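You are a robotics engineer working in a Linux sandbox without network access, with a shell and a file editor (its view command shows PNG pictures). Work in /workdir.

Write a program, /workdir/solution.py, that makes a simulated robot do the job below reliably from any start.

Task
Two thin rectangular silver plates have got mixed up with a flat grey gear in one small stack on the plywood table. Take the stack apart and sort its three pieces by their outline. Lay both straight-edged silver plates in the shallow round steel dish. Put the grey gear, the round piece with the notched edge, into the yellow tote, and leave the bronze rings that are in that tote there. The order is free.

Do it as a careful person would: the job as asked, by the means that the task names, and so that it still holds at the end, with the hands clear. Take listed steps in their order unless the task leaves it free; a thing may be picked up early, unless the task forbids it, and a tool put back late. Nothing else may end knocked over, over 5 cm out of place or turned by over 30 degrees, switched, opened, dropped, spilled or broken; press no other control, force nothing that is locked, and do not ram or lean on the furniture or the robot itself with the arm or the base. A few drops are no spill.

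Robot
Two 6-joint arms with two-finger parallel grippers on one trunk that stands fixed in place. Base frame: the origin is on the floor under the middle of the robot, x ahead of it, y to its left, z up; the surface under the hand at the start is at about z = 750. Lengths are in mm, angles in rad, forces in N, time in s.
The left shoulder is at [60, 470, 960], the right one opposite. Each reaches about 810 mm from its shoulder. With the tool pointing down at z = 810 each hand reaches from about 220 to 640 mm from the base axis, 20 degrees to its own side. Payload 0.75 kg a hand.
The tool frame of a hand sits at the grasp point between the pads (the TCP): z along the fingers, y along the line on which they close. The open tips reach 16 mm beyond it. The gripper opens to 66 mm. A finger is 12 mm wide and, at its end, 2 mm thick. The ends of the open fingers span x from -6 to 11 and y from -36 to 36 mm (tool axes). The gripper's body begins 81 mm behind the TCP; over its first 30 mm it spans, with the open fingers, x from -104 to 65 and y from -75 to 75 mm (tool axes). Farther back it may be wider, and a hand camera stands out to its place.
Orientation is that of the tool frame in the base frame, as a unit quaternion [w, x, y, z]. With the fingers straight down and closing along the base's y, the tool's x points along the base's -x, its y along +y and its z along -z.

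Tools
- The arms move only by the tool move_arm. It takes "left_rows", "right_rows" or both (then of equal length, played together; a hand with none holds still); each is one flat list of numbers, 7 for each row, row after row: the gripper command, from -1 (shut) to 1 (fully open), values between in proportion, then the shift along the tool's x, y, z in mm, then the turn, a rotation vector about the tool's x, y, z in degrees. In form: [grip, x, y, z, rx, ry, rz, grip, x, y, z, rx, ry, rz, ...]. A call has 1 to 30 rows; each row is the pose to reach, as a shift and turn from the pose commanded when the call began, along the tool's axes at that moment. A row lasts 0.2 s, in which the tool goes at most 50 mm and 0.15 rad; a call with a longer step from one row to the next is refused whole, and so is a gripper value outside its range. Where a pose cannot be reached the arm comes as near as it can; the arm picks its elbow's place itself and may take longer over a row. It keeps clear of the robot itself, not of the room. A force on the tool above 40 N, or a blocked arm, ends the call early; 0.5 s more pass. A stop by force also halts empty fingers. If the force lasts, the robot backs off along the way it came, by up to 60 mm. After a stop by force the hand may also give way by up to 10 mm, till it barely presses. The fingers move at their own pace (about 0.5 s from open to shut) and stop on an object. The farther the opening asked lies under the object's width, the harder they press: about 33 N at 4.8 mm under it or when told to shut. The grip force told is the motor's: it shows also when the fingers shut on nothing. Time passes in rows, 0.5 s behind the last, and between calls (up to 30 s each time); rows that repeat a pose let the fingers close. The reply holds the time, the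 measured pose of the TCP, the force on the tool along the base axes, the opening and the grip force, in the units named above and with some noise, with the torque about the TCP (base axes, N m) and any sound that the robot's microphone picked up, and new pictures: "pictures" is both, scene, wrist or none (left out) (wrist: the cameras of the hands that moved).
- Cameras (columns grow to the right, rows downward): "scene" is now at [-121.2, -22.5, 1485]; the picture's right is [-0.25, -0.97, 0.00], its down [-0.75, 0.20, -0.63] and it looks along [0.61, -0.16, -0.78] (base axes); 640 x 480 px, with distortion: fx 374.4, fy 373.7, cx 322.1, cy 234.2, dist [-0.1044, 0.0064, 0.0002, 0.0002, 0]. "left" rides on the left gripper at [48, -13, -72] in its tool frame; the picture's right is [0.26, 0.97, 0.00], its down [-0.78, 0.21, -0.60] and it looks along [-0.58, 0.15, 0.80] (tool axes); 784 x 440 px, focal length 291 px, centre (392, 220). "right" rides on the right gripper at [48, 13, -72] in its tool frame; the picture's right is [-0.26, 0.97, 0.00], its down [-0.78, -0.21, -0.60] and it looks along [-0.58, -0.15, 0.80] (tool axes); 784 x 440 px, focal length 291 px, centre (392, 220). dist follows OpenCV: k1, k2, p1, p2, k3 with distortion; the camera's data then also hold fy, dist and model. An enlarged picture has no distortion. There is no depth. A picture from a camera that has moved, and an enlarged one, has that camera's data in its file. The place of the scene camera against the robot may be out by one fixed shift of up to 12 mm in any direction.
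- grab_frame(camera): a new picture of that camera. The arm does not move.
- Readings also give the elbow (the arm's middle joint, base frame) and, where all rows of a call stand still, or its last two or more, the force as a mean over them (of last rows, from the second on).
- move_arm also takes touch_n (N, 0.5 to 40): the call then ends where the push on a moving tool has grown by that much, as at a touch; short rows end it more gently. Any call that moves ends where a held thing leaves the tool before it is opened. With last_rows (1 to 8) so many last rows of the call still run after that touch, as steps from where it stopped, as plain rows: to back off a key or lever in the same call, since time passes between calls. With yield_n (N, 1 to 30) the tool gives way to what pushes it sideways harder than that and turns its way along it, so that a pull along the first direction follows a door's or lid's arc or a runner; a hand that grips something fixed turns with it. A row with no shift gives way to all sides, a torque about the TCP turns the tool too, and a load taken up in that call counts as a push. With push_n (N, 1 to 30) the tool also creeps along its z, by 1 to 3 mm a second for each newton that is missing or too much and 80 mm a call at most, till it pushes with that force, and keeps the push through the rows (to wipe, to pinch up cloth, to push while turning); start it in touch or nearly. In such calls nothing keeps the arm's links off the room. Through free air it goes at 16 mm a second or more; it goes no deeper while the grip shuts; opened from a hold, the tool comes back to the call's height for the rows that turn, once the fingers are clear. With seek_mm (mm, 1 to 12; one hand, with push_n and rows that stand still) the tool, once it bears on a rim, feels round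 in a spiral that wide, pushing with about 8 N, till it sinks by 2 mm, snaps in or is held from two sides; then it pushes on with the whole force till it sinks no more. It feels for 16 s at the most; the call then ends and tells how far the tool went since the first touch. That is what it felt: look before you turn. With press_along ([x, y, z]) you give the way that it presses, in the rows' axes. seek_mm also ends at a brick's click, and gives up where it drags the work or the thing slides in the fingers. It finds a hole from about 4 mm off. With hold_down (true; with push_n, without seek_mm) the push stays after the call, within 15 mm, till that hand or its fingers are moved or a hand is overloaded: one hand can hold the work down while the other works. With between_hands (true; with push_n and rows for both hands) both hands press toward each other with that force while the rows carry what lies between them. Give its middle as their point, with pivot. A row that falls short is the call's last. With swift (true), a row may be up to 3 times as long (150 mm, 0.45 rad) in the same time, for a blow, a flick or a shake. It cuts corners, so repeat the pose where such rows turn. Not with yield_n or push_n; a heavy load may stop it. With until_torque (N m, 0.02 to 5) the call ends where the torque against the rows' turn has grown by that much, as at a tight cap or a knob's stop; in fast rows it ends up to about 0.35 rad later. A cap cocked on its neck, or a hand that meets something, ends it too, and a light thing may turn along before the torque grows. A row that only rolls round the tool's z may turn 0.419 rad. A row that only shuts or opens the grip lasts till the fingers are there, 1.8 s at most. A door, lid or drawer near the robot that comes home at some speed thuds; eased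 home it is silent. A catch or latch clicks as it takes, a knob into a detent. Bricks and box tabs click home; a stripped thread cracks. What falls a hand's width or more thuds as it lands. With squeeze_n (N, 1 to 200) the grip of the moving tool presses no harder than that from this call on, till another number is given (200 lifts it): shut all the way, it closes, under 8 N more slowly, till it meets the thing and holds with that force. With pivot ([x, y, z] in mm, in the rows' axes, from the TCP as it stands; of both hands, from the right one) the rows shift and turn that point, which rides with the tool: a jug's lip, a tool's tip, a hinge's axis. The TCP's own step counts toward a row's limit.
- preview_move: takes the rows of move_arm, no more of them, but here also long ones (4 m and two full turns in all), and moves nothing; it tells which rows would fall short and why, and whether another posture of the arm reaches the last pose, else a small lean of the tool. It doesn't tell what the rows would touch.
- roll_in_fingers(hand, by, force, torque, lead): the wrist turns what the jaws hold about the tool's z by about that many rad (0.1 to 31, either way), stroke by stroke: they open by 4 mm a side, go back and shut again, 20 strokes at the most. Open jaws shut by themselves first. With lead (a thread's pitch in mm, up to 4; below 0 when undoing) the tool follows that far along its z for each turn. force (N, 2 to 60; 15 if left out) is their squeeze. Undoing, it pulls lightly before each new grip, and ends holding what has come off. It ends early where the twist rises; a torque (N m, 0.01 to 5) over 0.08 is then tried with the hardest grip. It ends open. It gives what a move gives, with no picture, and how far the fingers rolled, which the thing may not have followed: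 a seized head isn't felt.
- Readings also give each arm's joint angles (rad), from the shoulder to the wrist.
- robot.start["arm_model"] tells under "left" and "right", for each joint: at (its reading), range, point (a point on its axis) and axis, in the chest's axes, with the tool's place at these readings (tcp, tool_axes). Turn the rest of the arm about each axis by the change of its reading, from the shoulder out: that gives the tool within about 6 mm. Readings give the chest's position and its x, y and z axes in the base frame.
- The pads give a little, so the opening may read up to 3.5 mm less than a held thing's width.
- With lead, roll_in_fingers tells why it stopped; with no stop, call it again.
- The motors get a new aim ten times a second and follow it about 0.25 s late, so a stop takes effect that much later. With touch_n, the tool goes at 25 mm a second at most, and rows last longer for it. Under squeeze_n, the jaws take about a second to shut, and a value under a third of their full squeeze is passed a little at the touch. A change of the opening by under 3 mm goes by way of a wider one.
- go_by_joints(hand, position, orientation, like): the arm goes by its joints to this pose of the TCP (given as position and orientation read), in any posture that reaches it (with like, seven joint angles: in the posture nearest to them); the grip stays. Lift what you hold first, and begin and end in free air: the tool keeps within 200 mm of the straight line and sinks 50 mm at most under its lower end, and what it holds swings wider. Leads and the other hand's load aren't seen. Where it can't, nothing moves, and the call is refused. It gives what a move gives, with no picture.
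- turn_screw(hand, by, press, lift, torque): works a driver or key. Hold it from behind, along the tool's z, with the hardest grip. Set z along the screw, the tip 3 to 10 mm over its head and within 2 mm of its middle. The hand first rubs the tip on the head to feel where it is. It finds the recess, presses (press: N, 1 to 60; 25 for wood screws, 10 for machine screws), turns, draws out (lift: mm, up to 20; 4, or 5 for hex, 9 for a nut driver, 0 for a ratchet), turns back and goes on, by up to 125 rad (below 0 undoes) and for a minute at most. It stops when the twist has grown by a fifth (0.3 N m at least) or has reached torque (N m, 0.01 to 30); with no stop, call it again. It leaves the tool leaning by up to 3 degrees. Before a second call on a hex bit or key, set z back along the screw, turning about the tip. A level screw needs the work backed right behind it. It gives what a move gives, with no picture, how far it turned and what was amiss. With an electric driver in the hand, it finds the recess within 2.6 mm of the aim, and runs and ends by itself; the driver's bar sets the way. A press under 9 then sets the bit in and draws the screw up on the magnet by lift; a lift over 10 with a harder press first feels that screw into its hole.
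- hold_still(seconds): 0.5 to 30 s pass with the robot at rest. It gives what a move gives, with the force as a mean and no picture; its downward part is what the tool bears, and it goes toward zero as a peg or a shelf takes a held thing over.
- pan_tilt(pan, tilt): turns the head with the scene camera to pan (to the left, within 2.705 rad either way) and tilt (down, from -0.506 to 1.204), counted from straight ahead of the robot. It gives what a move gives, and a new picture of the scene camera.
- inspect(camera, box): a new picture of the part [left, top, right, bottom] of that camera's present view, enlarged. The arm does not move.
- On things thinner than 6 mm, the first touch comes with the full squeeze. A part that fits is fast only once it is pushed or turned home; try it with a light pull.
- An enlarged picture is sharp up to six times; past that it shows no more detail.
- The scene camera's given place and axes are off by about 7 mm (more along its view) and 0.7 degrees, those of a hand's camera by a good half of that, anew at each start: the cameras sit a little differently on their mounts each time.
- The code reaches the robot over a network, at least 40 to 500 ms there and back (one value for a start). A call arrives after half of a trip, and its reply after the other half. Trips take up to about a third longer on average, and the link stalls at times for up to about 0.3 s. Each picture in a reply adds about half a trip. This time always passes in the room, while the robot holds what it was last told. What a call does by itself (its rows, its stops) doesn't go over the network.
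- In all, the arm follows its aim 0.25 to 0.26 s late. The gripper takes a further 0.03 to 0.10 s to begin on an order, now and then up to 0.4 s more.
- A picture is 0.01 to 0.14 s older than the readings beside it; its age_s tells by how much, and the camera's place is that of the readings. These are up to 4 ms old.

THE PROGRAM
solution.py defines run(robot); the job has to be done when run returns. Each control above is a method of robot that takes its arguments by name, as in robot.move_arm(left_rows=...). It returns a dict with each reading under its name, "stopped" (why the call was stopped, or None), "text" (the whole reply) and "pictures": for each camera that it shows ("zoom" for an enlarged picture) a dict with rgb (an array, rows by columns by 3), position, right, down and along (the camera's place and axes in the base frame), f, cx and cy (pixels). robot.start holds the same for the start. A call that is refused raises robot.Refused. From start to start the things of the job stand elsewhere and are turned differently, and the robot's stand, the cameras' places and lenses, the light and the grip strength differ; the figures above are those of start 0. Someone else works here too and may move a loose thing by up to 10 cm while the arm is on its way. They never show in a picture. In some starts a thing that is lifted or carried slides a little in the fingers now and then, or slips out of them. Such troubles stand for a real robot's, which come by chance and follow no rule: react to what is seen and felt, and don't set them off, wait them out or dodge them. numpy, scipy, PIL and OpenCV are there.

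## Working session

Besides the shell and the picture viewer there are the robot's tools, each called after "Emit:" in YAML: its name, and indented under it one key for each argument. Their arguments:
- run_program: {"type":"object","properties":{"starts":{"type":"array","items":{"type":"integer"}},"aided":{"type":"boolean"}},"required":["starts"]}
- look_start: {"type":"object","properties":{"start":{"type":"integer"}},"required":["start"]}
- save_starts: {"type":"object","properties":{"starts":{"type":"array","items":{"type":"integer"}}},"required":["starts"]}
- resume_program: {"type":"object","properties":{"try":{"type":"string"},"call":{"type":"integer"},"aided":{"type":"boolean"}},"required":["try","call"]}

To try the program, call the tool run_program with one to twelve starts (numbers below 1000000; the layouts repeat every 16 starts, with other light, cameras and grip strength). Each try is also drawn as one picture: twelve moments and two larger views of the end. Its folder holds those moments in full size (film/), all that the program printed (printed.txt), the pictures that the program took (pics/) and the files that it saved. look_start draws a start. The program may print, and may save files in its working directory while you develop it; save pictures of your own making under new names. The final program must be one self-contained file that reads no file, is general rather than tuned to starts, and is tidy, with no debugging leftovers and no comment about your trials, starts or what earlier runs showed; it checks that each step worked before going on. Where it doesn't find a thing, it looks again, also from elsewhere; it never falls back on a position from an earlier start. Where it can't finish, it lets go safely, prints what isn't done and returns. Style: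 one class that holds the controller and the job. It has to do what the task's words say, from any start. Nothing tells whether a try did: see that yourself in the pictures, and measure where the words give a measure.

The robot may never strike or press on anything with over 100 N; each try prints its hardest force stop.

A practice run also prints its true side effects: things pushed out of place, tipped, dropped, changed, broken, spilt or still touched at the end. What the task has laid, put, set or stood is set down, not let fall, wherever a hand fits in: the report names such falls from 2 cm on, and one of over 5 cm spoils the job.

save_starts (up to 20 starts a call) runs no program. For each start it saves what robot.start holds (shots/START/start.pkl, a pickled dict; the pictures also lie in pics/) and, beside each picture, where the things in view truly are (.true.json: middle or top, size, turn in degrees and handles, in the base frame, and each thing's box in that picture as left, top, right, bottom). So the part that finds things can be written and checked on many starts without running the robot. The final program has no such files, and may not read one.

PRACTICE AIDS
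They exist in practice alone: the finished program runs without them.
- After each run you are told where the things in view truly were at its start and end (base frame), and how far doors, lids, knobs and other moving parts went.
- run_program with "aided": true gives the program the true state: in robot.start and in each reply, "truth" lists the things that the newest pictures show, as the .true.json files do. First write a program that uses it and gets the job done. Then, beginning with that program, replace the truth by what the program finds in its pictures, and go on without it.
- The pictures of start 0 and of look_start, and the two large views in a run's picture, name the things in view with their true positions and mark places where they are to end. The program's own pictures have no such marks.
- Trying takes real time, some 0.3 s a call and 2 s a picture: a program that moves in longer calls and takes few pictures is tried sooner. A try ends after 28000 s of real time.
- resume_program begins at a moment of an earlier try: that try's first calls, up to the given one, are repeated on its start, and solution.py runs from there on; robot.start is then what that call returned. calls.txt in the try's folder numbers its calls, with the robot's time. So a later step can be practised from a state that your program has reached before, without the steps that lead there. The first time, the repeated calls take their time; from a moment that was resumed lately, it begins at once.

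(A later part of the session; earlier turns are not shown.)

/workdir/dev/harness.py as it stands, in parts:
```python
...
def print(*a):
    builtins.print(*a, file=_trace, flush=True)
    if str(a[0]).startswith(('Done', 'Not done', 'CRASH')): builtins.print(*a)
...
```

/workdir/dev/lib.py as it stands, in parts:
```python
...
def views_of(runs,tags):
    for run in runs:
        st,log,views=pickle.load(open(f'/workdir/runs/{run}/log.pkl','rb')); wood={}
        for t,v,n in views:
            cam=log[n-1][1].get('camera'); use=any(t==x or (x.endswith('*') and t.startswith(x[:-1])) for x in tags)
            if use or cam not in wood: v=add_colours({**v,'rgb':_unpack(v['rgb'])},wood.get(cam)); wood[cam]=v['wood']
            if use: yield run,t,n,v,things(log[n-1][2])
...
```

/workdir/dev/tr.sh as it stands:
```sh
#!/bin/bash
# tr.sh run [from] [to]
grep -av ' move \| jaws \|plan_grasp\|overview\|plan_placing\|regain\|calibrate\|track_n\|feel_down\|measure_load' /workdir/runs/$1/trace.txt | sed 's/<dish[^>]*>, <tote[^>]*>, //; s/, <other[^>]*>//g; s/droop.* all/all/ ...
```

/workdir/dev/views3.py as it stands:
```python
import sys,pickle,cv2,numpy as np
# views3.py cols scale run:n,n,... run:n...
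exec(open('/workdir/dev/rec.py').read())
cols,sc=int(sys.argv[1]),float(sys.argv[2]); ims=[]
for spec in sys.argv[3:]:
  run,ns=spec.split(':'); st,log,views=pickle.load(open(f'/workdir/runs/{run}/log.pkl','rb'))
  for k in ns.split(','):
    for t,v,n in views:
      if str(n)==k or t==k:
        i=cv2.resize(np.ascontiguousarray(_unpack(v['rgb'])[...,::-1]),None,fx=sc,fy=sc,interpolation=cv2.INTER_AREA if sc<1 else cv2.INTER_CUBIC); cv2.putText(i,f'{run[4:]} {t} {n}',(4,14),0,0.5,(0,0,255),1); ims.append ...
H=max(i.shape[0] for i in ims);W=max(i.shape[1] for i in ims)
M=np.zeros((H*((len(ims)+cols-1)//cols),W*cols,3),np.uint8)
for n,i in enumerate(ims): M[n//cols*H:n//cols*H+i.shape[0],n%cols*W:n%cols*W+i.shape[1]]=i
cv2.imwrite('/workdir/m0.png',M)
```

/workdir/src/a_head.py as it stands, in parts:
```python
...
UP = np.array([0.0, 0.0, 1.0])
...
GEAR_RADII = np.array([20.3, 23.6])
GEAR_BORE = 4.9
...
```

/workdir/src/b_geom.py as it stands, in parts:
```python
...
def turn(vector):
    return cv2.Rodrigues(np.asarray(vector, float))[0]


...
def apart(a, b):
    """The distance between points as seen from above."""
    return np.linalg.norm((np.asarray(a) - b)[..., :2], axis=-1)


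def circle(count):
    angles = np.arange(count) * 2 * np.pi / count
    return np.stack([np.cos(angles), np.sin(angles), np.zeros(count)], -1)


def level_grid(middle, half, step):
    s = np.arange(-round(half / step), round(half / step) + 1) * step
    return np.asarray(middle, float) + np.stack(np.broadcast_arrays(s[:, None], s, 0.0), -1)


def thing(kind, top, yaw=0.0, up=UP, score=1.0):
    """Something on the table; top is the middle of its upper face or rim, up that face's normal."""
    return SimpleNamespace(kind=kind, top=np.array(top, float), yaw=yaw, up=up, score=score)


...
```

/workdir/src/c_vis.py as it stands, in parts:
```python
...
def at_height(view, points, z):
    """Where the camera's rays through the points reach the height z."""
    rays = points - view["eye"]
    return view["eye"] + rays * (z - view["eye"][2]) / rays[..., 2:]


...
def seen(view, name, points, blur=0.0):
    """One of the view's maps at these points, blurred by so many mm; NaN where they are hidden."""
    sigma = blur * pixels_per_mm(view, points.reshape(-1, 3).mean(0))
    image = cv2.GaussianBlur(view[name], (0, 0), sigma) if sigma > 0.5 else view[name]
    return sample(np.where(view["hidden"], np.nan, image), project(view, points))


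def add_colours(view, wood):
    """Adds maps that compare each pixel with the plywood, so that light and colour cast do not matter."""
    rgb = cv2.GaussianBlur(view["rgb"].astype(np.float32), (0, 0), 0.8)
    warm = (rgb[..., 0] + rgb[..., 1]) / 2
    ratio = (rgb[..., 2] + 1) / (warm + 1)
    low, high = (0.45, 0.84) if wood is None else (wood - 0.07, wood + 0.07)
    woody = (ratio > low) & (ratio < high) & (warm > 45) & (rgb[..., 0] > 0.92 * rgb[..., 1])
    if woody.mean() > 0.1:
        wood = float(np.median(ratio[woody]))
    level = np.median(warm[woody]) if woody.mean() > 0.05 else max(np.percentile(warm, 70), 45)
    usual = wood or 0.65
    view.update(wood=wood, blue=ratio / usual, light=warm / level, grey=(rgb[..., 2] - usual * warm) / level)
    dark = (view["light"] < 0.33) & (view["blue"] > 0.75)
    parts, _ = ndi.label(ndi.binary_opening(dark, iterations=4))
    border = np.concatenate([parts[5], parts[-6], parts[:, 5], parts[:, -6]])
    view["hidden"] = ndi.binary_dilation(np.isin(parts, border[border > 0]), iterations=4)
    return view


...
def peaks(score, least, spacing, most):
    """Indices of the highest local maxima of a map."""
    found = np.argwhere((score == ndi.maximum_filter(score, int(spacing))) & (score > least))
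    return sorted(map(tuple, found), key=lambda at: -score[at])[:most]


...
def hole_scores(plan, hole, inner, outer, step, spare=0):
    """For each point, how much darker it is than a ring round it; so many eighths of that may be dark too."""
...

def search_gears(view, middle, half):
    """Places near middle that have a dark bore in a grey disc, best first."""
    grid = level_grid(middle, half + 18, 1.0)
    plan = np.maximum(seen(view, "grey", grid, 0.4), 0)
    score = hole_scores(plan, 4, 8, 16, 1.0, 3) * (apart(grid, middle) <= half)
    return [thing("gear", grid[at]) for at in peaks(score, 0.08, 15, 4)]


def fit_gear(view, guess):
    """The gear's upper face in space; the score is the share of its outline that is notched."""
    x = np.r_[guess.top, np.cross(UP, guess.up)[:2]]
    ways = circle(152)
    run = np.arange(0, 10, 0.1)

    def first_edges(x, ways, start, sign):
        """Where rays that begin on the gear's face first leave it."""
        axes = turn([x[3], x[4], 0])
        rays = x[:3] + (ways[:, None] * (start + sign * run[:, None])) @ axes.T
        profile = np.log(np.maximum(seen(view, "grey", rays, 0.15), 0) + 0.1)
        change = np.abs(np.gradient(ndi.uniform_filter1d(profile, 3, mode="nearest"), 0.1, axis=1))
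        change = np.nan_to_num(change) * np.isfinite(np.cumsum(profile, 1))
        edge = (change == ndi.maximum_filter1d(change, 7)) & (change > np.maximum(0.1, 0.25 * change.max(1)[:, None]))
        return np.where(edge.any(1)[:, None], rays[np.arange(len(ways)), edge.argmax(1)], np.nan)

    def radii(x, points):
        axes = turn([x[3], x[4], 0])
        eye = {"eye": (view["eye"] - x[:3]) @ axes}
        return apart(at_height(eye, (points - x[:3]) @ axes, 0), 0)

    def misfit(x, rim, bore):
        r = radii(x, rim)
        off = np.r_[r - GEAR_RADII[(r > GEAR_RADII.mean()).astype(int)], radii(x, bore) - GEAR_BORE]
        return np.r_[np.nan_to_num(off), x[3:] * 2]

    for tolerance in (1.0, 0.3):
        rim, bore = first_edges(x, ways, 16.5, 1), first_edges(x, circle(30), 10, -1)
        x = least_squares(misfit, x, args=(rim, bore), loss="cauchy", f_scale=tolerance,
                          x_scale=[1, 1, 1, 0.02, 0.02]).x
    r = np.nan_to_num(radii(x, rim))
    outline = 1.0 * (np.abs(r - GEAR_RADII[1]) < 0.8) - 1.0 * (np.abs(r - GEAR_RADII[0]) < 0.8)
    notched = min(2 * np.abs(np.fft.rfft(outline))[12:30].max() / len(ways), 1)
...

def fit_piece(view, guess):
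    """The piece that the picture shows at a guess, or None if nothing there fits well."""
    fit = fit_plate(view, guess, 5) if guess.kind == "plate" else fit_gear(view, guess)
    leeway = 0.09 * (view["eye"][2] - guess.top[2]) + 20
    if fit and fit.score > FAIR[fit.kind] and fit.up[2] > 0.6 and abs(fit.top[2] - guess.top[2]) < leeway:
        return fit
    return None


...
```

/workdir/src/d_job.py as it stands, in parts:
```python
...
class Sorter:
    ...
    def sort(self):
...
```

View /workdir/m0.png

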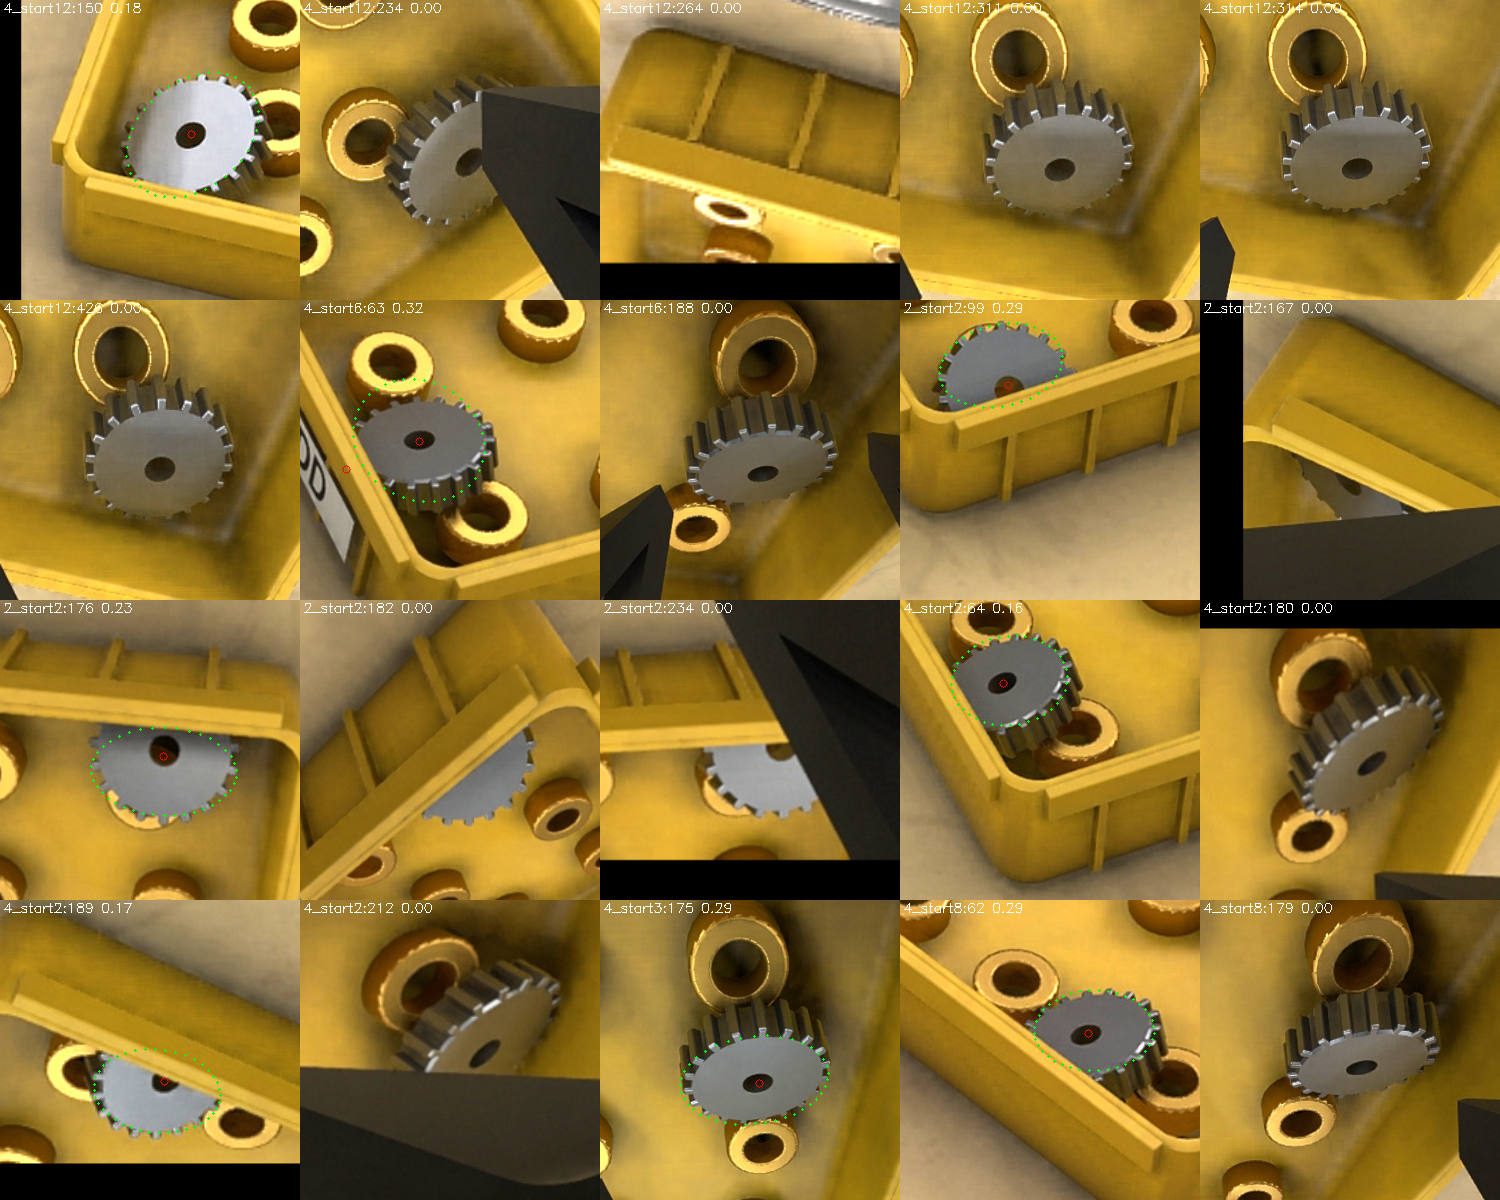

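```bash
cd /workdir; python3 - <<'E'
s=open('src/c_vis.py').read()
i=s.index('def search_gears'); j=s.index('def fit_piece')
s=s[:i]+'''def search_gears(view, middle, half):
    """Places near middle that have a dark bore in a grey disc, best first."""
    grid = level_grid(middle, half + 18, 1.0)
    score = hole_scores(seen(view, "pale", grid, 0.4), 3.5, 8, 15, 1.0, 3) * (apart(grid, middle) <= half)
    return [thing("gear", grid[at]) for at in peaks(score, 0.08, 15, 4)]


def fit_gear(view, guess):
    """The gear's upper face in space; the score is the share of its outline that is notched."""
    x = np.r_[guess.top, np.cross(UP, guess.up)[:2]]
    leeway = np.r_[np.full(3, 0.25 * np.linalg.norm(view["eye"] - guess.top)), 0.7, 0.7]
    bounds, ways = (x - leeway, x + leeway), circle(152)

    def first_edges(x, ways, start, end):
        """Where rays that begin on the gear's face first leave it."""
        run = np.arange(start, end, np.copysign(0.1, end - start))
        rays = x[:3] + (ways[:, None] * run[:, None]) @ turn([x[3], x[4], 0]).T
        profile = np.log(seen(view, "pale", rays, 0.15) + 0.03)
        change = np.abs(np.gradient(ndi.uniform_filter1d(profile, 3, mode="nearest"), 0.1, axis=1))
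        change = np.nan_to_num(change) * np.isfinite(np.cumsum(profile, 1))
        edge = (change == ndi.maximum_filter1d(change, 7)) & (change > np.maximum(0.1, 0.4 * change.max(1)[:, None]))
        return np.where(edge.any(1)[:, None], rays[np.arange(len(ways)), edge.argmax(1)], np.nan)

    def radii(x, points):
        axes = turn([x[3], x[4], 0])
        eye = {"eye": (view["eye"] - x[:3]) @ axes}
        return apart(at_height(eye, (points - x[:3]) @ axes, 0), 0)

    def misfit(x, rim, bore, rough):
        r = radii(x, rim)
        nearest = GEAR_RADII.mean() if rough else GEAR_RADII[(r > GEAR_RADII.mean()).astype(int)]
        return np.r_[np.nan_to_num(np.r_[r - nearest, radii(x, bore) - GEAR_BORE], posinf=0), x[3:] * 2]

    for start, end, tolerance in ((10, 32, 2.0), (16.5, 26.5, 1.0), (16.5, 26.5, 0.3)):
        rim, bore = first_edges(x, ways, start, end), first_edges(x, circle(30), 10, 0)
        x = least_squares(misfit, x, args=(rim, bore, tolerance > 1), bounds=bounds, loss="cauchy", f_scale=tolerance,
                          x_scale=[1, 1, 1, 0.02, 0.02], max_nfev=40).x
    r = np.nan_to_num(radii(x, rim))
    outline = 1.0 * (np.abs(r - GEAR_RADII[1]) < 0.8) - 1.0 * (np.abs(r - GEAR_RADII[0]) < 0.8)
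    notched = min(2 * np.abs(np.fft.rfft(outline))[12:30].max() / len(ways), 1)
    return thing("gear", x[:3], 0.0, turn([x[3], x[4], 0]) @ UP, notched)


'''+s[j:]
a='''    view.update(wood=wood, blue=ratio / usual, light=warm / level, grey=(rgb[..., 2] - usual * warm) / level)
'''
assert a in s
s=s.replace(a,'''    view.update(wood=wood, blue=ratio / usual, light=warm / level, grey=(rgb[..., 2] - usual * warm) / level,
                pale=np.maximum(rgb[..., 2] - 0.55 * usual * warm, 0) / level)
''')
open('src/c_vis.py','w').write(s)
E
unset Q; python3 dev/t14.py tilt; python3 dev/t14.py flat; python3 dev/t14.py steep
cat > dev/t16.py <<'E'
exec(open('/workdir/dev/lib.py').read())
# false gears and scores on all kinds of views
bad=[];good=[];t0=time.time();cnt=0
for run,t,n,v,T in views_of(sys.argv[1:],['survey','search','hand_pieces','sight_piece','look_into']):
    if n%2 and t!='survey': continue
    H,W=v['rgb'].shape[:2]; ray=np.r_[(np.array([W/2,H/2.5])-v['centre'])/v['f'],1]@v['axes']; mid=at_height(v,v['eye']+ray,764)
    g=[np.array(x['centre']) for x in T if x['name']=='spur gear']; cnt+=1
    for s in search_gears(v,mid,85):
        f=fit_gear(v,s); near=g and apart(at_height(v,f.top,g[0][2]+6),g[0])<32
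        if not near and f.up[2]>0.6 and abs(f.top[2]-764)<0.09*(v['eye'][2]-764)+20: bad.append((round(f.score,2),run,t,n,tuple(np.round(s.top).astype(int).tolist())))
print(cnt,len(bad),'%.0fs'%(time.time()-t0)); print(sorted(bad)[::-1][:8])
E
python3 dev/t16.py 014_start0 014_start2 014_start7 & python3 dev/t16.py 012_start4 014_start8 ; wait
```

```text
2_start2 25 99s:none 167l:none 176r:0.35/t15/-3 182r:none 234r:none 238r:0.44/t40/-8
2_start4 17 98s:0.70/t16/+26 128r:0.83/t18/+7 131r:0.84/t18/+8 133r:0.86/t18/+6 135r:0.87/t18/+5
2_start7 18 201s:1.00/t16/+14 204r:1.00/t18/+3 207r:1.00/t17/+4 216r:1.00/t18/+4 218r:1.00/t20/+3
4_start12 20 150s:0.56/t19/+32 234r:none 264l:none 309r:0.88/t19/+5 311r:0.74/t19/+4 314r:0.53/t22/+1 316r:0.37/t22/-1 426r:0.81/t19/+4
4_start2 22 64s:0.19/t49/-236 180r:none 189l:0.44/t27/+9 202r:0.90/t20/+3 212r:none
4_start3 18 115s:0.64/t18/+22 145r:0.72/t17/+6 172r:0.79/t16/+6 175r:0.80/t17/+7 177r:0.84/t16/+5 179r:0.70/t16/+4
4_start6 20 63s:0.52/t16/-13 156r:1.00/t18/+2 159r:0.88/t18/+1 181r:1.00/t17/+2 188r:0.80/t18/+2 212r:0.95/t17/+2 215r:0.94/t18/+2 246r:1.00/t18/+3 249r:1.00/t17/+1 306r:1.00/t18/+3 330r:0.89/t19/+4 336r:0.94/t17/+1
4_start7 17 64s:0.39/t15/+27 224r:0.93/t16/+10 226r:0.75/t17/+7 229r:0.77/t17/+5 231r:0.74/t16/+5
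4_start8 20 62s:0.29/t10/-102 179r:0.66/t16/+0 188r:1.00/t17/-1 191r:1.00/t16/+2 193r:0.94/t17/+1 195r:0.85/t17/+1
10 s
scene 10 score pct [15. 18. 26. 80. 95.] tilt [ 1.6 14.9 33.4] dz [-112.5  -12.7    7.4   30.5   39.4]
hand 57 score pct [  0.   8.  66.  85. 100.] tilt [ 1.3  2.8 44.7] dz [-9.  -2.   0.9  5.8 12.5]
14 s
2_start3 61 95s:0.15/t21/-261 136r:none 151l:none 204r:0.20/t38/+31 206r:none
2_start6 90 153s:0.19/t28/+27 156r:0.13/t54/+28 158r:0.15/t46/-14 160r:0.19/t24/-37
2_start8 90 62s:0.21/t15/+69
2 s
100 120 25s
[(np.float64(0.3), '012_start4', 'sight_piece', 104, (269, 64, 764)), (np.float64(0.29), '012_start4', 'look_into', 66, (353, 264, 764)), (np.float64(0.28), '012_start4', 'search', 172, (351, 259, 764)), (np.float64(0.22), '014_start8', 'survey', 73, (375, 162, 764)), (np.float64(0.22), '012_start4', 'survey', 73, (538, 251, 764)), (np.float64(0.21), '014_start8', 'survey', 61, (375, 162, 764)), (np.float64(0.21), '014_start8', 'sight_piece', 118, (201, 107, 764)), (np.float64(0.2), '014_start8', 'survey', 63, (255, 40, 764))]
182 149 48s
[(np.float64(0.27), '014_start0', 'survey', 136, (263, -56, 764)), (np.float64(0.27), '014_start0', 'survey', 91, (265, -75, 764)), (np.float64(0.25), '014_start2', 'sight_piece', 72, (310, 50, 764)), (np.float64(0.23), '014_start0', 'look_into', 268, (439, 45, 764)), (np.float64(0.22), '014_start7', 'survey', 67, (535, 175, 764)), (np.float64(0.22), '014_start0', 'survey', 36, (265, -75, 764)), (np.float64(0.21), '014_start7', 'survey', 172, (372, 56, 764)), (np.float64(0.21), '014_start7', 'look_into', 316, (607, -217, 764))]
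```

```bash
cd /workdir; W=210 dev/tr.sh 014_start3 | grep -v 'False\]\|gear' | tail -32; echo; W=210 dev/tr.sh 014_start4 | grep -v 'False\]\|sight_piece .<gear\|<tote' | sed 's/<gear[^>]*>//' | head -40
```

```text
Trying again: the plate slipped out of the fingers
 49.7 #30 survey [] -> None [<plate [537.1 -91. 762. ] y146 t0 s0.60>, <plate [285.5 48.2 764. ] y-1 t0 s0.99>] rings 6 laid [0, 0]
 60.5 #32 sight_piece [<plate [295.9 51.2 764. ] y-1 t0 s0.99>, True] -> <plate [292.9 50.9 769.4] y-1 t0 s1.00> all [<plate [547.6 -87.9 762. ] y146 t0 s0.60>, <plate [292.9 50.9 769.4] y-1 t0 s1.00>]
DROP plate want -31 #46 [([340.0, 210.0, 766.0], 0, -41.0), ([290.0, 50.0, 752.0], 0, 0.0)] [[353.0, 234.0, 771.0]]
Trying again: the plate slipped out of the fingers
 109.9 #58 sight_piece [<plate [339.3 207.7 771.5] y138 t0 s1.00>, True] -> <plate [342.6 211.7 767.4] y138 t0 s0.97> all [<plate [551.9 -87.9 762. ] y148 t0 s0.56>, <plate [286.5 52.6 764. ] y-0 t0 s0.73>, <ge
 134.0 #72 look_into [<dish [355.9 235.6 792. ] y-0 t0 s0.87>] -> 2.4 <dish [354.7 233.5 792. ] y0 t0 s0.87>[] rings 6
 138.7 #74 look_into [<dish [354.7 233.5 792. ] y0 t0 s0.87>] -> 0.3 <dish [354.7 233.3 792. ] y1 t0 s0.87>[] rings 6
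 156.1 #83 look_into [<dish [354.7 233.3 792. ] y1 t0 s0.87>] -> 1.5 <dish [355.3 234.5 792. ] y1 t0 s0.87>[<plate [340. 220.1 768.4] y137 t3 s1.00>] rings 6
DROP plate want -39 #134 [([338.0, 219.0, 766.0], 0, -42.0), ([346.0, 205.0, 771.0], 0, -4.0)] [[353.0, 233.0, 771.0]]
Trying again: the plate slipped out of the fingers
 379.6 #187 look_into [<tote [565.7 -11.1 800. ] y-33 t0 s1.17>] -> 8.2 <tote [572.6 -15.6 800. ] y-33 t0 s1.17>[] rings 6
 388.7 #191 look_into [<tote [572.6 -15.6 800. ] y-33 t0 s1.17>] -> 3.3 <tote [569.3 -16. 800. ] y-33 t0 s1.17>[] rings 6
 395.3 #193 look_into [<tote [569.3 -16. 800. ] y-33 t0 s1.17>] -> 51.8 <tote [530.8 -50.6 800. ] y-25 t0 s1.17>[] rings 6
Trying again: the tote is not where it was
 408.6 #199 look_into [<tote [530.8 -50.6 800. ] y-25 t0 s1.17>] -> 60.4 <tote [570.7 -5.2 800. ] y-22 t0 s1.17>[] rings 6
 415.5 #201 look_into [<tote [570.7 -5.2 800. ] y-22 t0 s1.17>] -> 59.7 <tote [529.9 -48.8 800. ] y-17 t0 s1.17>[] rings 6
Trying again: the tote is not where it was
 427.7 #207 look_into [<tote [529.9 -48.8 800. ] y-17 t0 s1.17>] -> 48.0 <tote [568. -19.5 800. ] y-36 t0 s1.17>[] rings 7
 437.5 #211 look_into [<tote [568. -19.5 800. ] y-36 t0 s1.17>] -> 8.3 <tote [560.3 -16.5 800. ] y-31 t0 s1.17>[] rings 7
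 444.1 #213 look_into [<tote [560.3 -16.5 800. ] y-31 t0 s1.17>] -> 5.5 <tote [563.7 -12.2 800. ] y-34 t0 s1.17>[] rings 7
 497.4 #237 search [] -> None 
Trying again: the fingers have no room at the plate
 725.0 #317 search [] -> None 
 760.9 #337 look_into [<dish [362.5 226. 792. ] y2 t0 s0.87>] -> 11.8 <dish [354.5 234.7 792. ] y3 t0 s0.87>[<plate [378.5 179.1 774.5] y89 t15 s0.58>] rings 6
 765.0 #340 look_into [<dish [354.5 234.7 792. ] y3 t0 s0.87>] -> 0.2 <dish [354.7 234.8 792. ] y4 t0 s0.87>[<plate [379.4 179.6 774.5] y90 t15 s0.58>] rings 6
 769.5 #342 look_into [<dish [354.7 234.8 792. ] y4 t0 s0.87>] -> 0.1 <dish [354.6 234.8 792. ] y6 t0 s0.87>[<plate [381.1 180.3 774.5] y91 t15 s0.58>] rings 6
 784.2 #349 look_into [<dish [354.6 234.8 792. ] y6 t0 s0.87>] -> 0.7 <dish [354.7 235.5 792. ] y8 t0 s0.87>[<plate [383.2 182. 774.5] y93 t15 s0.58>, <plate [357.1 242. 769.5] y1 t6 s0.97>, <plate [338.2 213.2
 838.4 #375 look_into [<dish [358. 237.9 792. ] y-3 t0 s0.87>] -> 4.4 <dish [358.1 233.5 792. ] y-1 t0 s0.87>[<plate [341.7 212.2 766.3] y134 t5 s0.82>] rings 6
 843.2 #377 look_into [<dish [358.1 233.5 792. ] y-1 t0 s0.87>] -> 1.2 <dish [357.7 232.3 792. ] y1 t0 s0.87>[<plate [342.1 210.4 766.3] y136 t5 s0.82>] rings 6
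 860.8 #386 look_into [<dish [357.7 232.3 792. ] y1 t0 s0.87>] -> 4.8 <dish [360.3 236.3 792. ] y3 t0 s0.87>[<plate [342. 214.3 764.5] y135 t5 s0.96>, <plate [378.7 244.8 765.6] y137 t6 s0.82>] rings 6
Not done: 1 plate not seen laid in the dish

 10.1 #10 survey [] -> None [<plate [293.2 34.2 764. ] y0 t0 s1.00>] rings 6 laid [0, 0]
 19.7 #13 sight_piece [<plate [293.2 34.2 764. ] y0 t0 s1.00>, True] -> <plate [298. 65.9 766.9] y1 t0 s0.97> all [<plate [298. 65.9 766.9] y1 t0 s0.97>]
DROP plate want -39 #29 [([377.0, 223.0, 782.0], 90, -20.0), ([290.0, 50.0, 752.0], 0, 0.0)] [[382.0, 265.0, 771.0]]
Trying again: the plate slipped out of the fingers
 59.1 #39 survey [] -> None [] rings 6 laid [0, 0]
DROP gear want -2 #58 [([329.0, -27.0, 806.0], 0, 18.0)] [[370.0, -117.0, 775.0]]
Trying again: the gear slipped out of the fingers
 113.8 #68 survey [] -> None [, <plate [283.8 33.7 764. ] y0 t0 s1.00>] rings 6 laid [0, 0]
 122.4 #70 sight_piece [<plate [283.8 33.7 764. ] y0 t0 s1.00>, True] -> <plate [298.4 66.8 750.5] y2 t0 s1.00> all [, <plate [298.4 66.8 750.5] y2 t0 s1.00>]
DROP plate want 1 #87 [([377.0, 223.0, 782.0], 90, -20.0), ([345.0, 169.0, 752.0], 0, -8.0)] [[382.0, 265.0, 771.0]]
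Trying again: the plate slipped out of the fingers
 162.0 #97 survey [] -> None [, <plate [338. 150.4 764. ] y172 t0 s1.00>] rings 6 laid [0, 0]
 170.9 #99 sight_piece [<plate [338. 150.4 764. ] y172 t0 s1.00>, True] -> <plate [353.7 184.8 751.8] y174 t0 s1.00> all [, <plate [353.7 184.8 751.8] y174 t0 s1.00>]
 196.9 #115 look_into [<dish [386.2 281.1 792. ] y-2 t0 s0.87>] -> 6.5 <dish [384.2 275. 792. ] y-2 t0 s0.87>[] rings 6
 201.0 #117 look_into [<dish [384.2 275. 792. ] y-2 t0 s0.87>] -> 1.8 <dish [385.8 275.6 792. ] y-0 t0 s0.87>[] rings 6
 218.3 #128 look_into [<dish [385.8 275.6 792. ] y-0 t0 s0.87>] -> 2.7 <dish [383.3 274.7 792. ] y1 t0 s0.87>[<plate [380.8 251.8 766.6] y159 t5 s0.82>] rings 6
 223.3 #134 survey [] -> None [<plate [376.3 226.8 771.5] y158 t0 s0.99>, ] rings 6 laid [1, 0]
 292.9 #168 survey [] -> None [<plate [376.3 226.8 771.5] y158 t0 s0.99>, ] rings 6 laid [1, 1]
 323.3 #179 search [] -> None 
 328.1 #181 sight_piece [<plate [377.9 251. 770.1] y160 t2 s0.91>, True] -> <plate [394. 283.1 782.8] y162 t16 s0.56> all [<plate [379.6 229.4 771.5] y158 t0 s0.99>, , <p
Trying again: the plate is not where it was
 338.7 #191 survey [] -> None [<plate [376.3 226.8 771.5] y158 t0 s0.99>, ] rings 6 laid [1, 1]
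 366.7 #202 search [] -> None 
 370.3 #204 sight_piece [<plate [379.7 254.1 770. ] y160 t1 s0.90>, True] -> <plate [380.5 253.4 771.8] y160 t0 s0.90> all [<plate [381.5 229.4 771.5] y158 t0 s0.99>, , <
 413.7 #226 put_on_table [] -> None 
 421.1 #234 survey [] -> None [, <plate [263.6 -31.8 764. ] y149 t0 s0.99>] rings 6 laid [0, 1]
 430.2 #236 sight_piece [<plate [268.7 -29.2 764. ] y149 t0 s0.99>, True] -> <plate [277.2 -0.9 757.2] y150 t0 s1.00> all [, <plate [277.2 -0.9 757.2] y150 t0 s1.00>]
 456.7 #251 look_into [<dish [385.8 251.9 792. ] y-0 t0 s0.87>] -> 21.2 <dish [384.4 273.1 792. ] y1 t0 s0.87>[] rings 6
 459.9 #254 look_into [<dish [384.4 273.1 792. ] y1 t0 s0.87>] -> 0.8 <dish [385.2 272.6 792. ] y2 t0 s0.87>[] rings 6
 463.6 #256 look_into [<dish [385.2 272.6 792. ] y2 t0 s0.87>] -> 0.2 <dish [385.4 272.6 792. ] y2 t0 s0.87>[] rings 6
 477.3 #264 look_into [<dish [385.4 272.6 792. ] y2 t0 s0.87>] -> 0.9 <dish [384.5 272.9 792. ] y2 t0 s0.87>[<plate [397.8 287.8 772.9] y151 t0 s0.85>] rings 6
 482.1 #270 survey [] -> None [<plate [394.9 264.2 771.5] y149 t0 s0.92>, ] rings 6 laid [1, 1]
 489.8 #272 search [] -> None 
 497.6 #274 sight_piece [<plate [411.6 300.2 799.6] y60 t13 s0.56>, True] -> <plate [401.8 284.5 785.7] y151 t0 s0.73> all [, <plate [376.7 265.8 772.2] y151 t1 s0.97>, <p
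 540.1 #291 put_on_table [] -> None 
 547.8 #299 survey [] -> None [, <plate [238.7 -28.7 764. ] y149 t0 s0.88>] rings 6 laid [0, 1]
Trying again: the plate is not where it was
 579.9 #311 survey [] -> None [, <plate [238.7 -28.7 764. ] y149 t0 s0.88>] rings 6 laid [0, 1]
Trying again: the plate is not where it was
 612.4 #323 survey [] -> None [, <plate [238.7 -28.7 764. ] y149 t0 s0.88>] rings 6 laid [0, 1]
```

```bash
cd /workdir; grep -a ' #\(30[0-4]\|22[0-6]\|28[6-9]\|29[01]\) ' runs/014_start4/trace.txt | cut -c1-190 | head -30; grep -a ' #\(18[5-9]\|19[0-3]\) ' runs/014_start3/trace.txt | cut -c1-190; python3 dev/views3.py 3 0.8 014_start3:191,193,199 014_start4:301,302,303,304,298,299;  grep -ah 'sight_piece.*45\]' runs/013*/trace.txt | sed 's/droop.*//' | python3 -c "
import sys,re,numpy as np
E=[]
for l in sys.stdin:
    m=re.findall(r'<\w+ \[([^\]]*)\]',l); a,b=[np.array(x.split(),float) for x in m[:2]]; E.append((b-a)[:2])
print(np.sort(np.linalg.norm(E,axis=1)).round())"
```

```text
 403.7 #222 feel_down [735.4] -> True tip [267.7   3.6 748.7] F [-0.1, 2.9, 19.0]
 405.2 #223 jaws [43.3] -> None o 43.9
 407.5 #224 move [[267.4   1.5 760.9], A, 4] -> None err [-1.2  2.1 -7.5] F [-0.1, 0.3, -8.2] o 43.3
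 411.2 #225 move [[266.3   3.6 850. ], A, 10.0] -> None err [-0.2  1.3 -7.9] F [-0.8, 0.2, -8.7] o 43.3
 413.7 #226 jaws [66.0] -> None o 66.2
 413.7 #226 put_on_table [] -> None 
 529.1 #286 move [[234.4  10.6 753. ], A, 5] -> None err [-0.9  3.6 -2.4] F [-1.7, 5.6, 4.6] o 35.1
 530.3 #287 feel_down [735.0] -> True tip [233.8  13.7 750.1] F [-3.4, 8.9, 6.5]
 531.8 #288 jaws [43.1] -> None o 43.1
 534.1 #289 move [[233.2  14.  759.2], A, 4] -> None err [ 0.3 -1.  -4.7] F [3.0, -8.0, -8.7] o 43.3
 537.8 #290 move [[233.5  13.  850. ], A, 10.0] -> None err [-0.3  0.1 -5.9] F [0.0, 0.7, -8.3] o 43.3
 540.1 #291 jaws [66.0] -> None o 65.9
 540.1 #291 put_on_table [] -> None 
 563.6 #301 move [[238.4 -56.9 840. ], A, 30] -> None err [-0.   2.6 -2.8] F [-7.8, 24.7, 0.3] o 65.9
 566.7 #303 move [[238.4 -54.3 850. ], A, 10.0] -> None err [-1.2  1.2 -7. ] F [-0.2, 3.0, -7.3] o 65.9
 379.6 #185 move [[551.8 -33.8 828. ], A, 18] -> None err [ -3.1  -0.8 -10. ] F [18.5, 13.5, -8.3] o 44.9
 379.6 #186 measure_load [] -> None [-4.6  0.3 -6.8] 34
 379.6 #187 look_into [<tote [565.7 -11.1 800. ] y-33 t0 s1.17>] -> 8.2 <tote [572.6 -15.6 800. ] y-33 t0 s1.17>[] rings 6
 379.6 #187 plan_placing [<tote [572.6 -15.6 800. ] y-33 t0 s1.17>] -> <plan c2.4 [557.8 -36.7 757.8] y57 t34 room=3.07> 
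 379.6 #187 plan_placing [<tote [572.6 -15.6 800. ] y-33 t0 s1.17>] -> <plan c2.4 [557.8 -36.7 757.8] y57 t34 room=3.07> 
 386.5 #188 move [[548.7 -34.6 822.1], A, 6] -> None err [ 1.1 -1.  -1.2] F [-4.3, -3.2, -9.8] o 44.9
 388.7 #189 move [[557.8 -36.7 822.1], A, 18] -> None err [-0.2  1.6  5.3] F [-21.7, -15.6, 1.0] o 44.9
 388.7 #190 measure_load [] -> None [-4.7  0.4 -6.8] 34
 388.7 #191 look_into [<tote [572.6 -15.6 800. ] y-33 t0 s1.17>] -> 3.3 <tote [569.3 -16.  800. ] y-33 t0 s1.17>[] rings 6
 388.7 #191 plan_placing [<tote [569.3 -16.  800. ] y-33 t0 s1.17>] -> <plan c2.1 [554.6 -37.2 757.8] y57 t34 room=2.99> 
 395.3 #192 move [[554.6 -37.2 779.8], A, 6] -> None err [-0.5 -0.1  1.9] F [5.4, 2.8, 4.4] o 44.9
 395.3 #193 look_into [<tote [569.3 -16.  800. ] y-33 t0 s1.17>] -> 51.8 <tote [530.8 -50.6 800. ] y-25 t0 s1.17>[] rings 6
 395.3 #193 plan_placing [<tote [530.8 -50.6 800. ] y-25 t0 s1.17>] -> <plan c1.8 [555.1 -38.8 757.8] y65 t34 room=5.01> 
[ 0.  1.  3.  3.  3.  4.  4.  5.  6.  6.  7.  8.  8.  8.  8.  9.  9.  9.
  9. 10. 10. 10. 10. 10. 10. 11. 11. 11. 11. 12. 12. 14. 14. 15. 16. 17.
 20. 21. 22.]
```

View /workdir/m0.png

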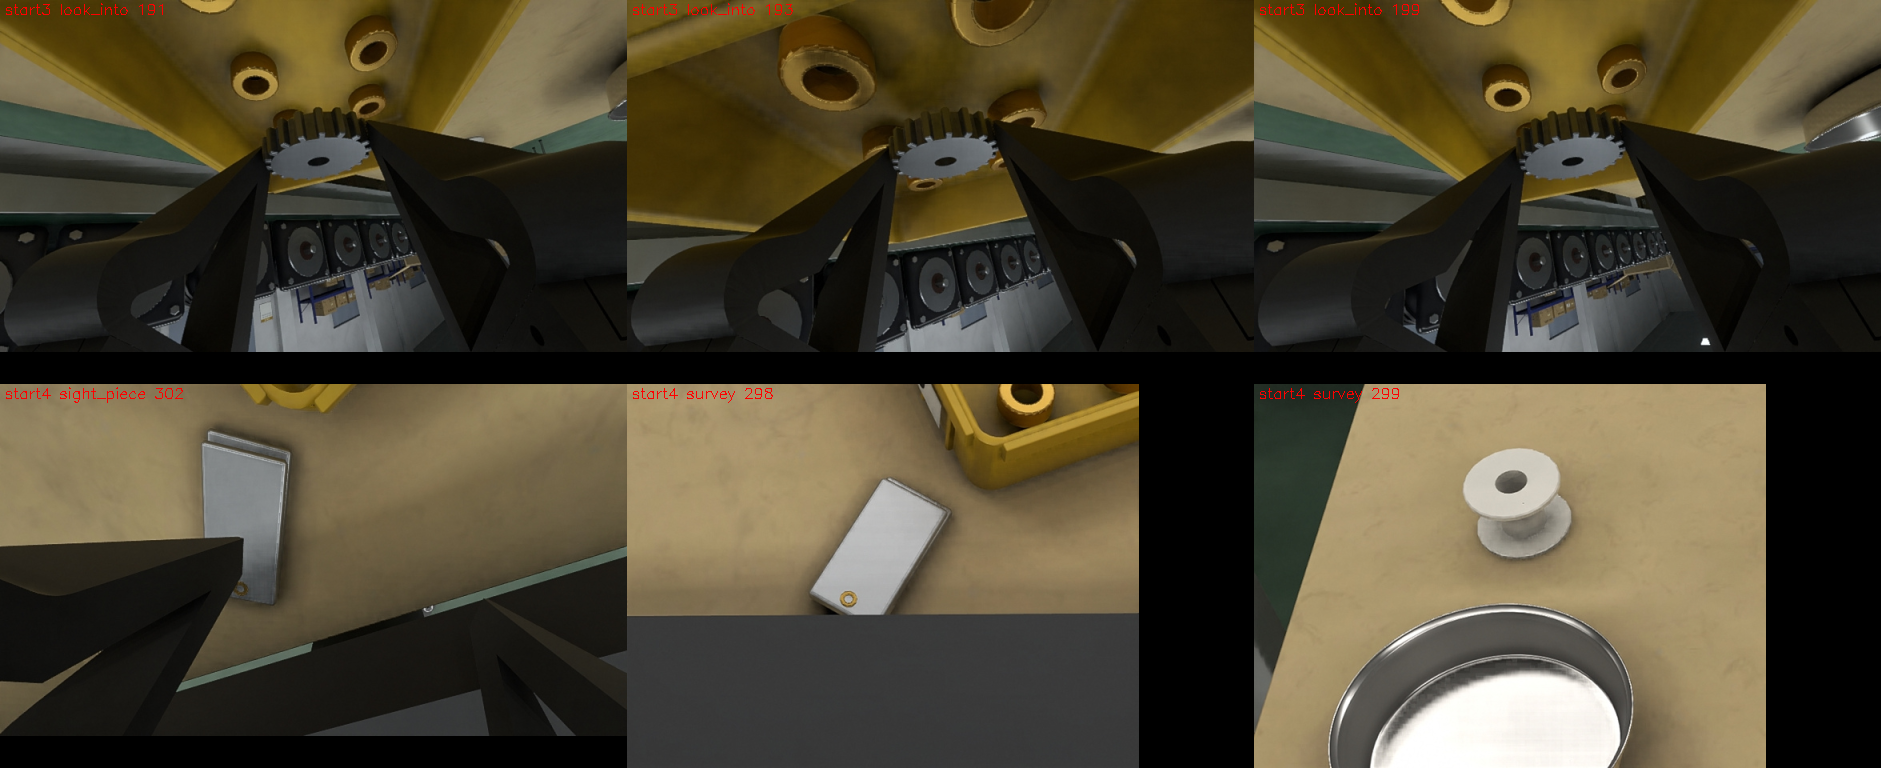

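```bash
cd /workdir; grep -a -B5 -A2 'Trying again: stop' runs/014_start8/trace.txt | sed 's/droop.*//' | cut -c1-210
```

```text
 403.4 #197 jaws [0, 6] -> None o 47.0
 406.7 #198 move [[515.2 -95.7 794.2], A, 5] -> None err [ -2.4  -2.2 -12.8] F [-5.9, -3.5, -9.2] o 47.0
 406.7 #199 measure_load [] -> None [-5.3  0.  -7.8] 35
 406.7 #199 plan_placing [<tote [569. -96. 800.] y-44 t0 s1.20>] -> <plan c5.5 [ 548.1 -116.9  756.9] y46 t35 room=1.86> 
 411.8 #200 move [[512.9 -97.9 826.5], A, 6] -> None err [ -1.2  -1.3 -11.5] F [1.2, 1.4, -8.7] o 47.0
Trying again: stopped in row 3 (right hand): the force on the tool passed its limit at 40 N (the readings are from after the stop); the commanded pose is now the measured one
 417.2 #203 regain [] -> None 
 419.5 #204 move [[ 506.1 -103.3  843.6], A, 5] -> None err [-1.2 -1.5 -4.8] F [9.6, 6.1, -7.5] o 47.0
 419.5 #205 measure_load [] -> None [-5.3  0.1 -8.6] 34
 419.5 #205 plan_placing [<tote [569. -96. 800.] y-44 t0 s1.20>] -> <plan c5.4 [ 548.3 -116.8  756.8] y46 t34 room=2.08> 
Trying again: stopped in row 5 (right hand): the force on the tool passed its limit at 40 N (the readings are from after the stop); the commanded pose is now the measured one
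 427.2 #208 regain [] -> None 
 429.8 #209 move [[ 500.8 -108.9  866. ], A, 5] -> None err [-0.4 -0.5 -2.7] F [-23.5, -14.7, -5.5] o 47.0
 429.8 #210 measure_load [] -> None [-5.1  0.4 -8.3] 34
 429.8 #210 plan_placing [<tote [569. -96. 800.] y-44 t0 s1.20>] -> <plan c5.2 [ 548.6 -117.   756.8] y46 t34 room=2.07> 
Trying again: stopped in row 6 (right hand): the force on the tool passed its limit at 40 N (the readings are from after the stop); the commanded pose is now the measured one
 434.9 #212 regain [] -> None 
 437.6 #213 move [[ 498.8 -113.3  890.1], A, 5] -> None err [ -2.3  -1.1 -13.1] F [-9.8, -6.8, -8.8] o 47.0
```

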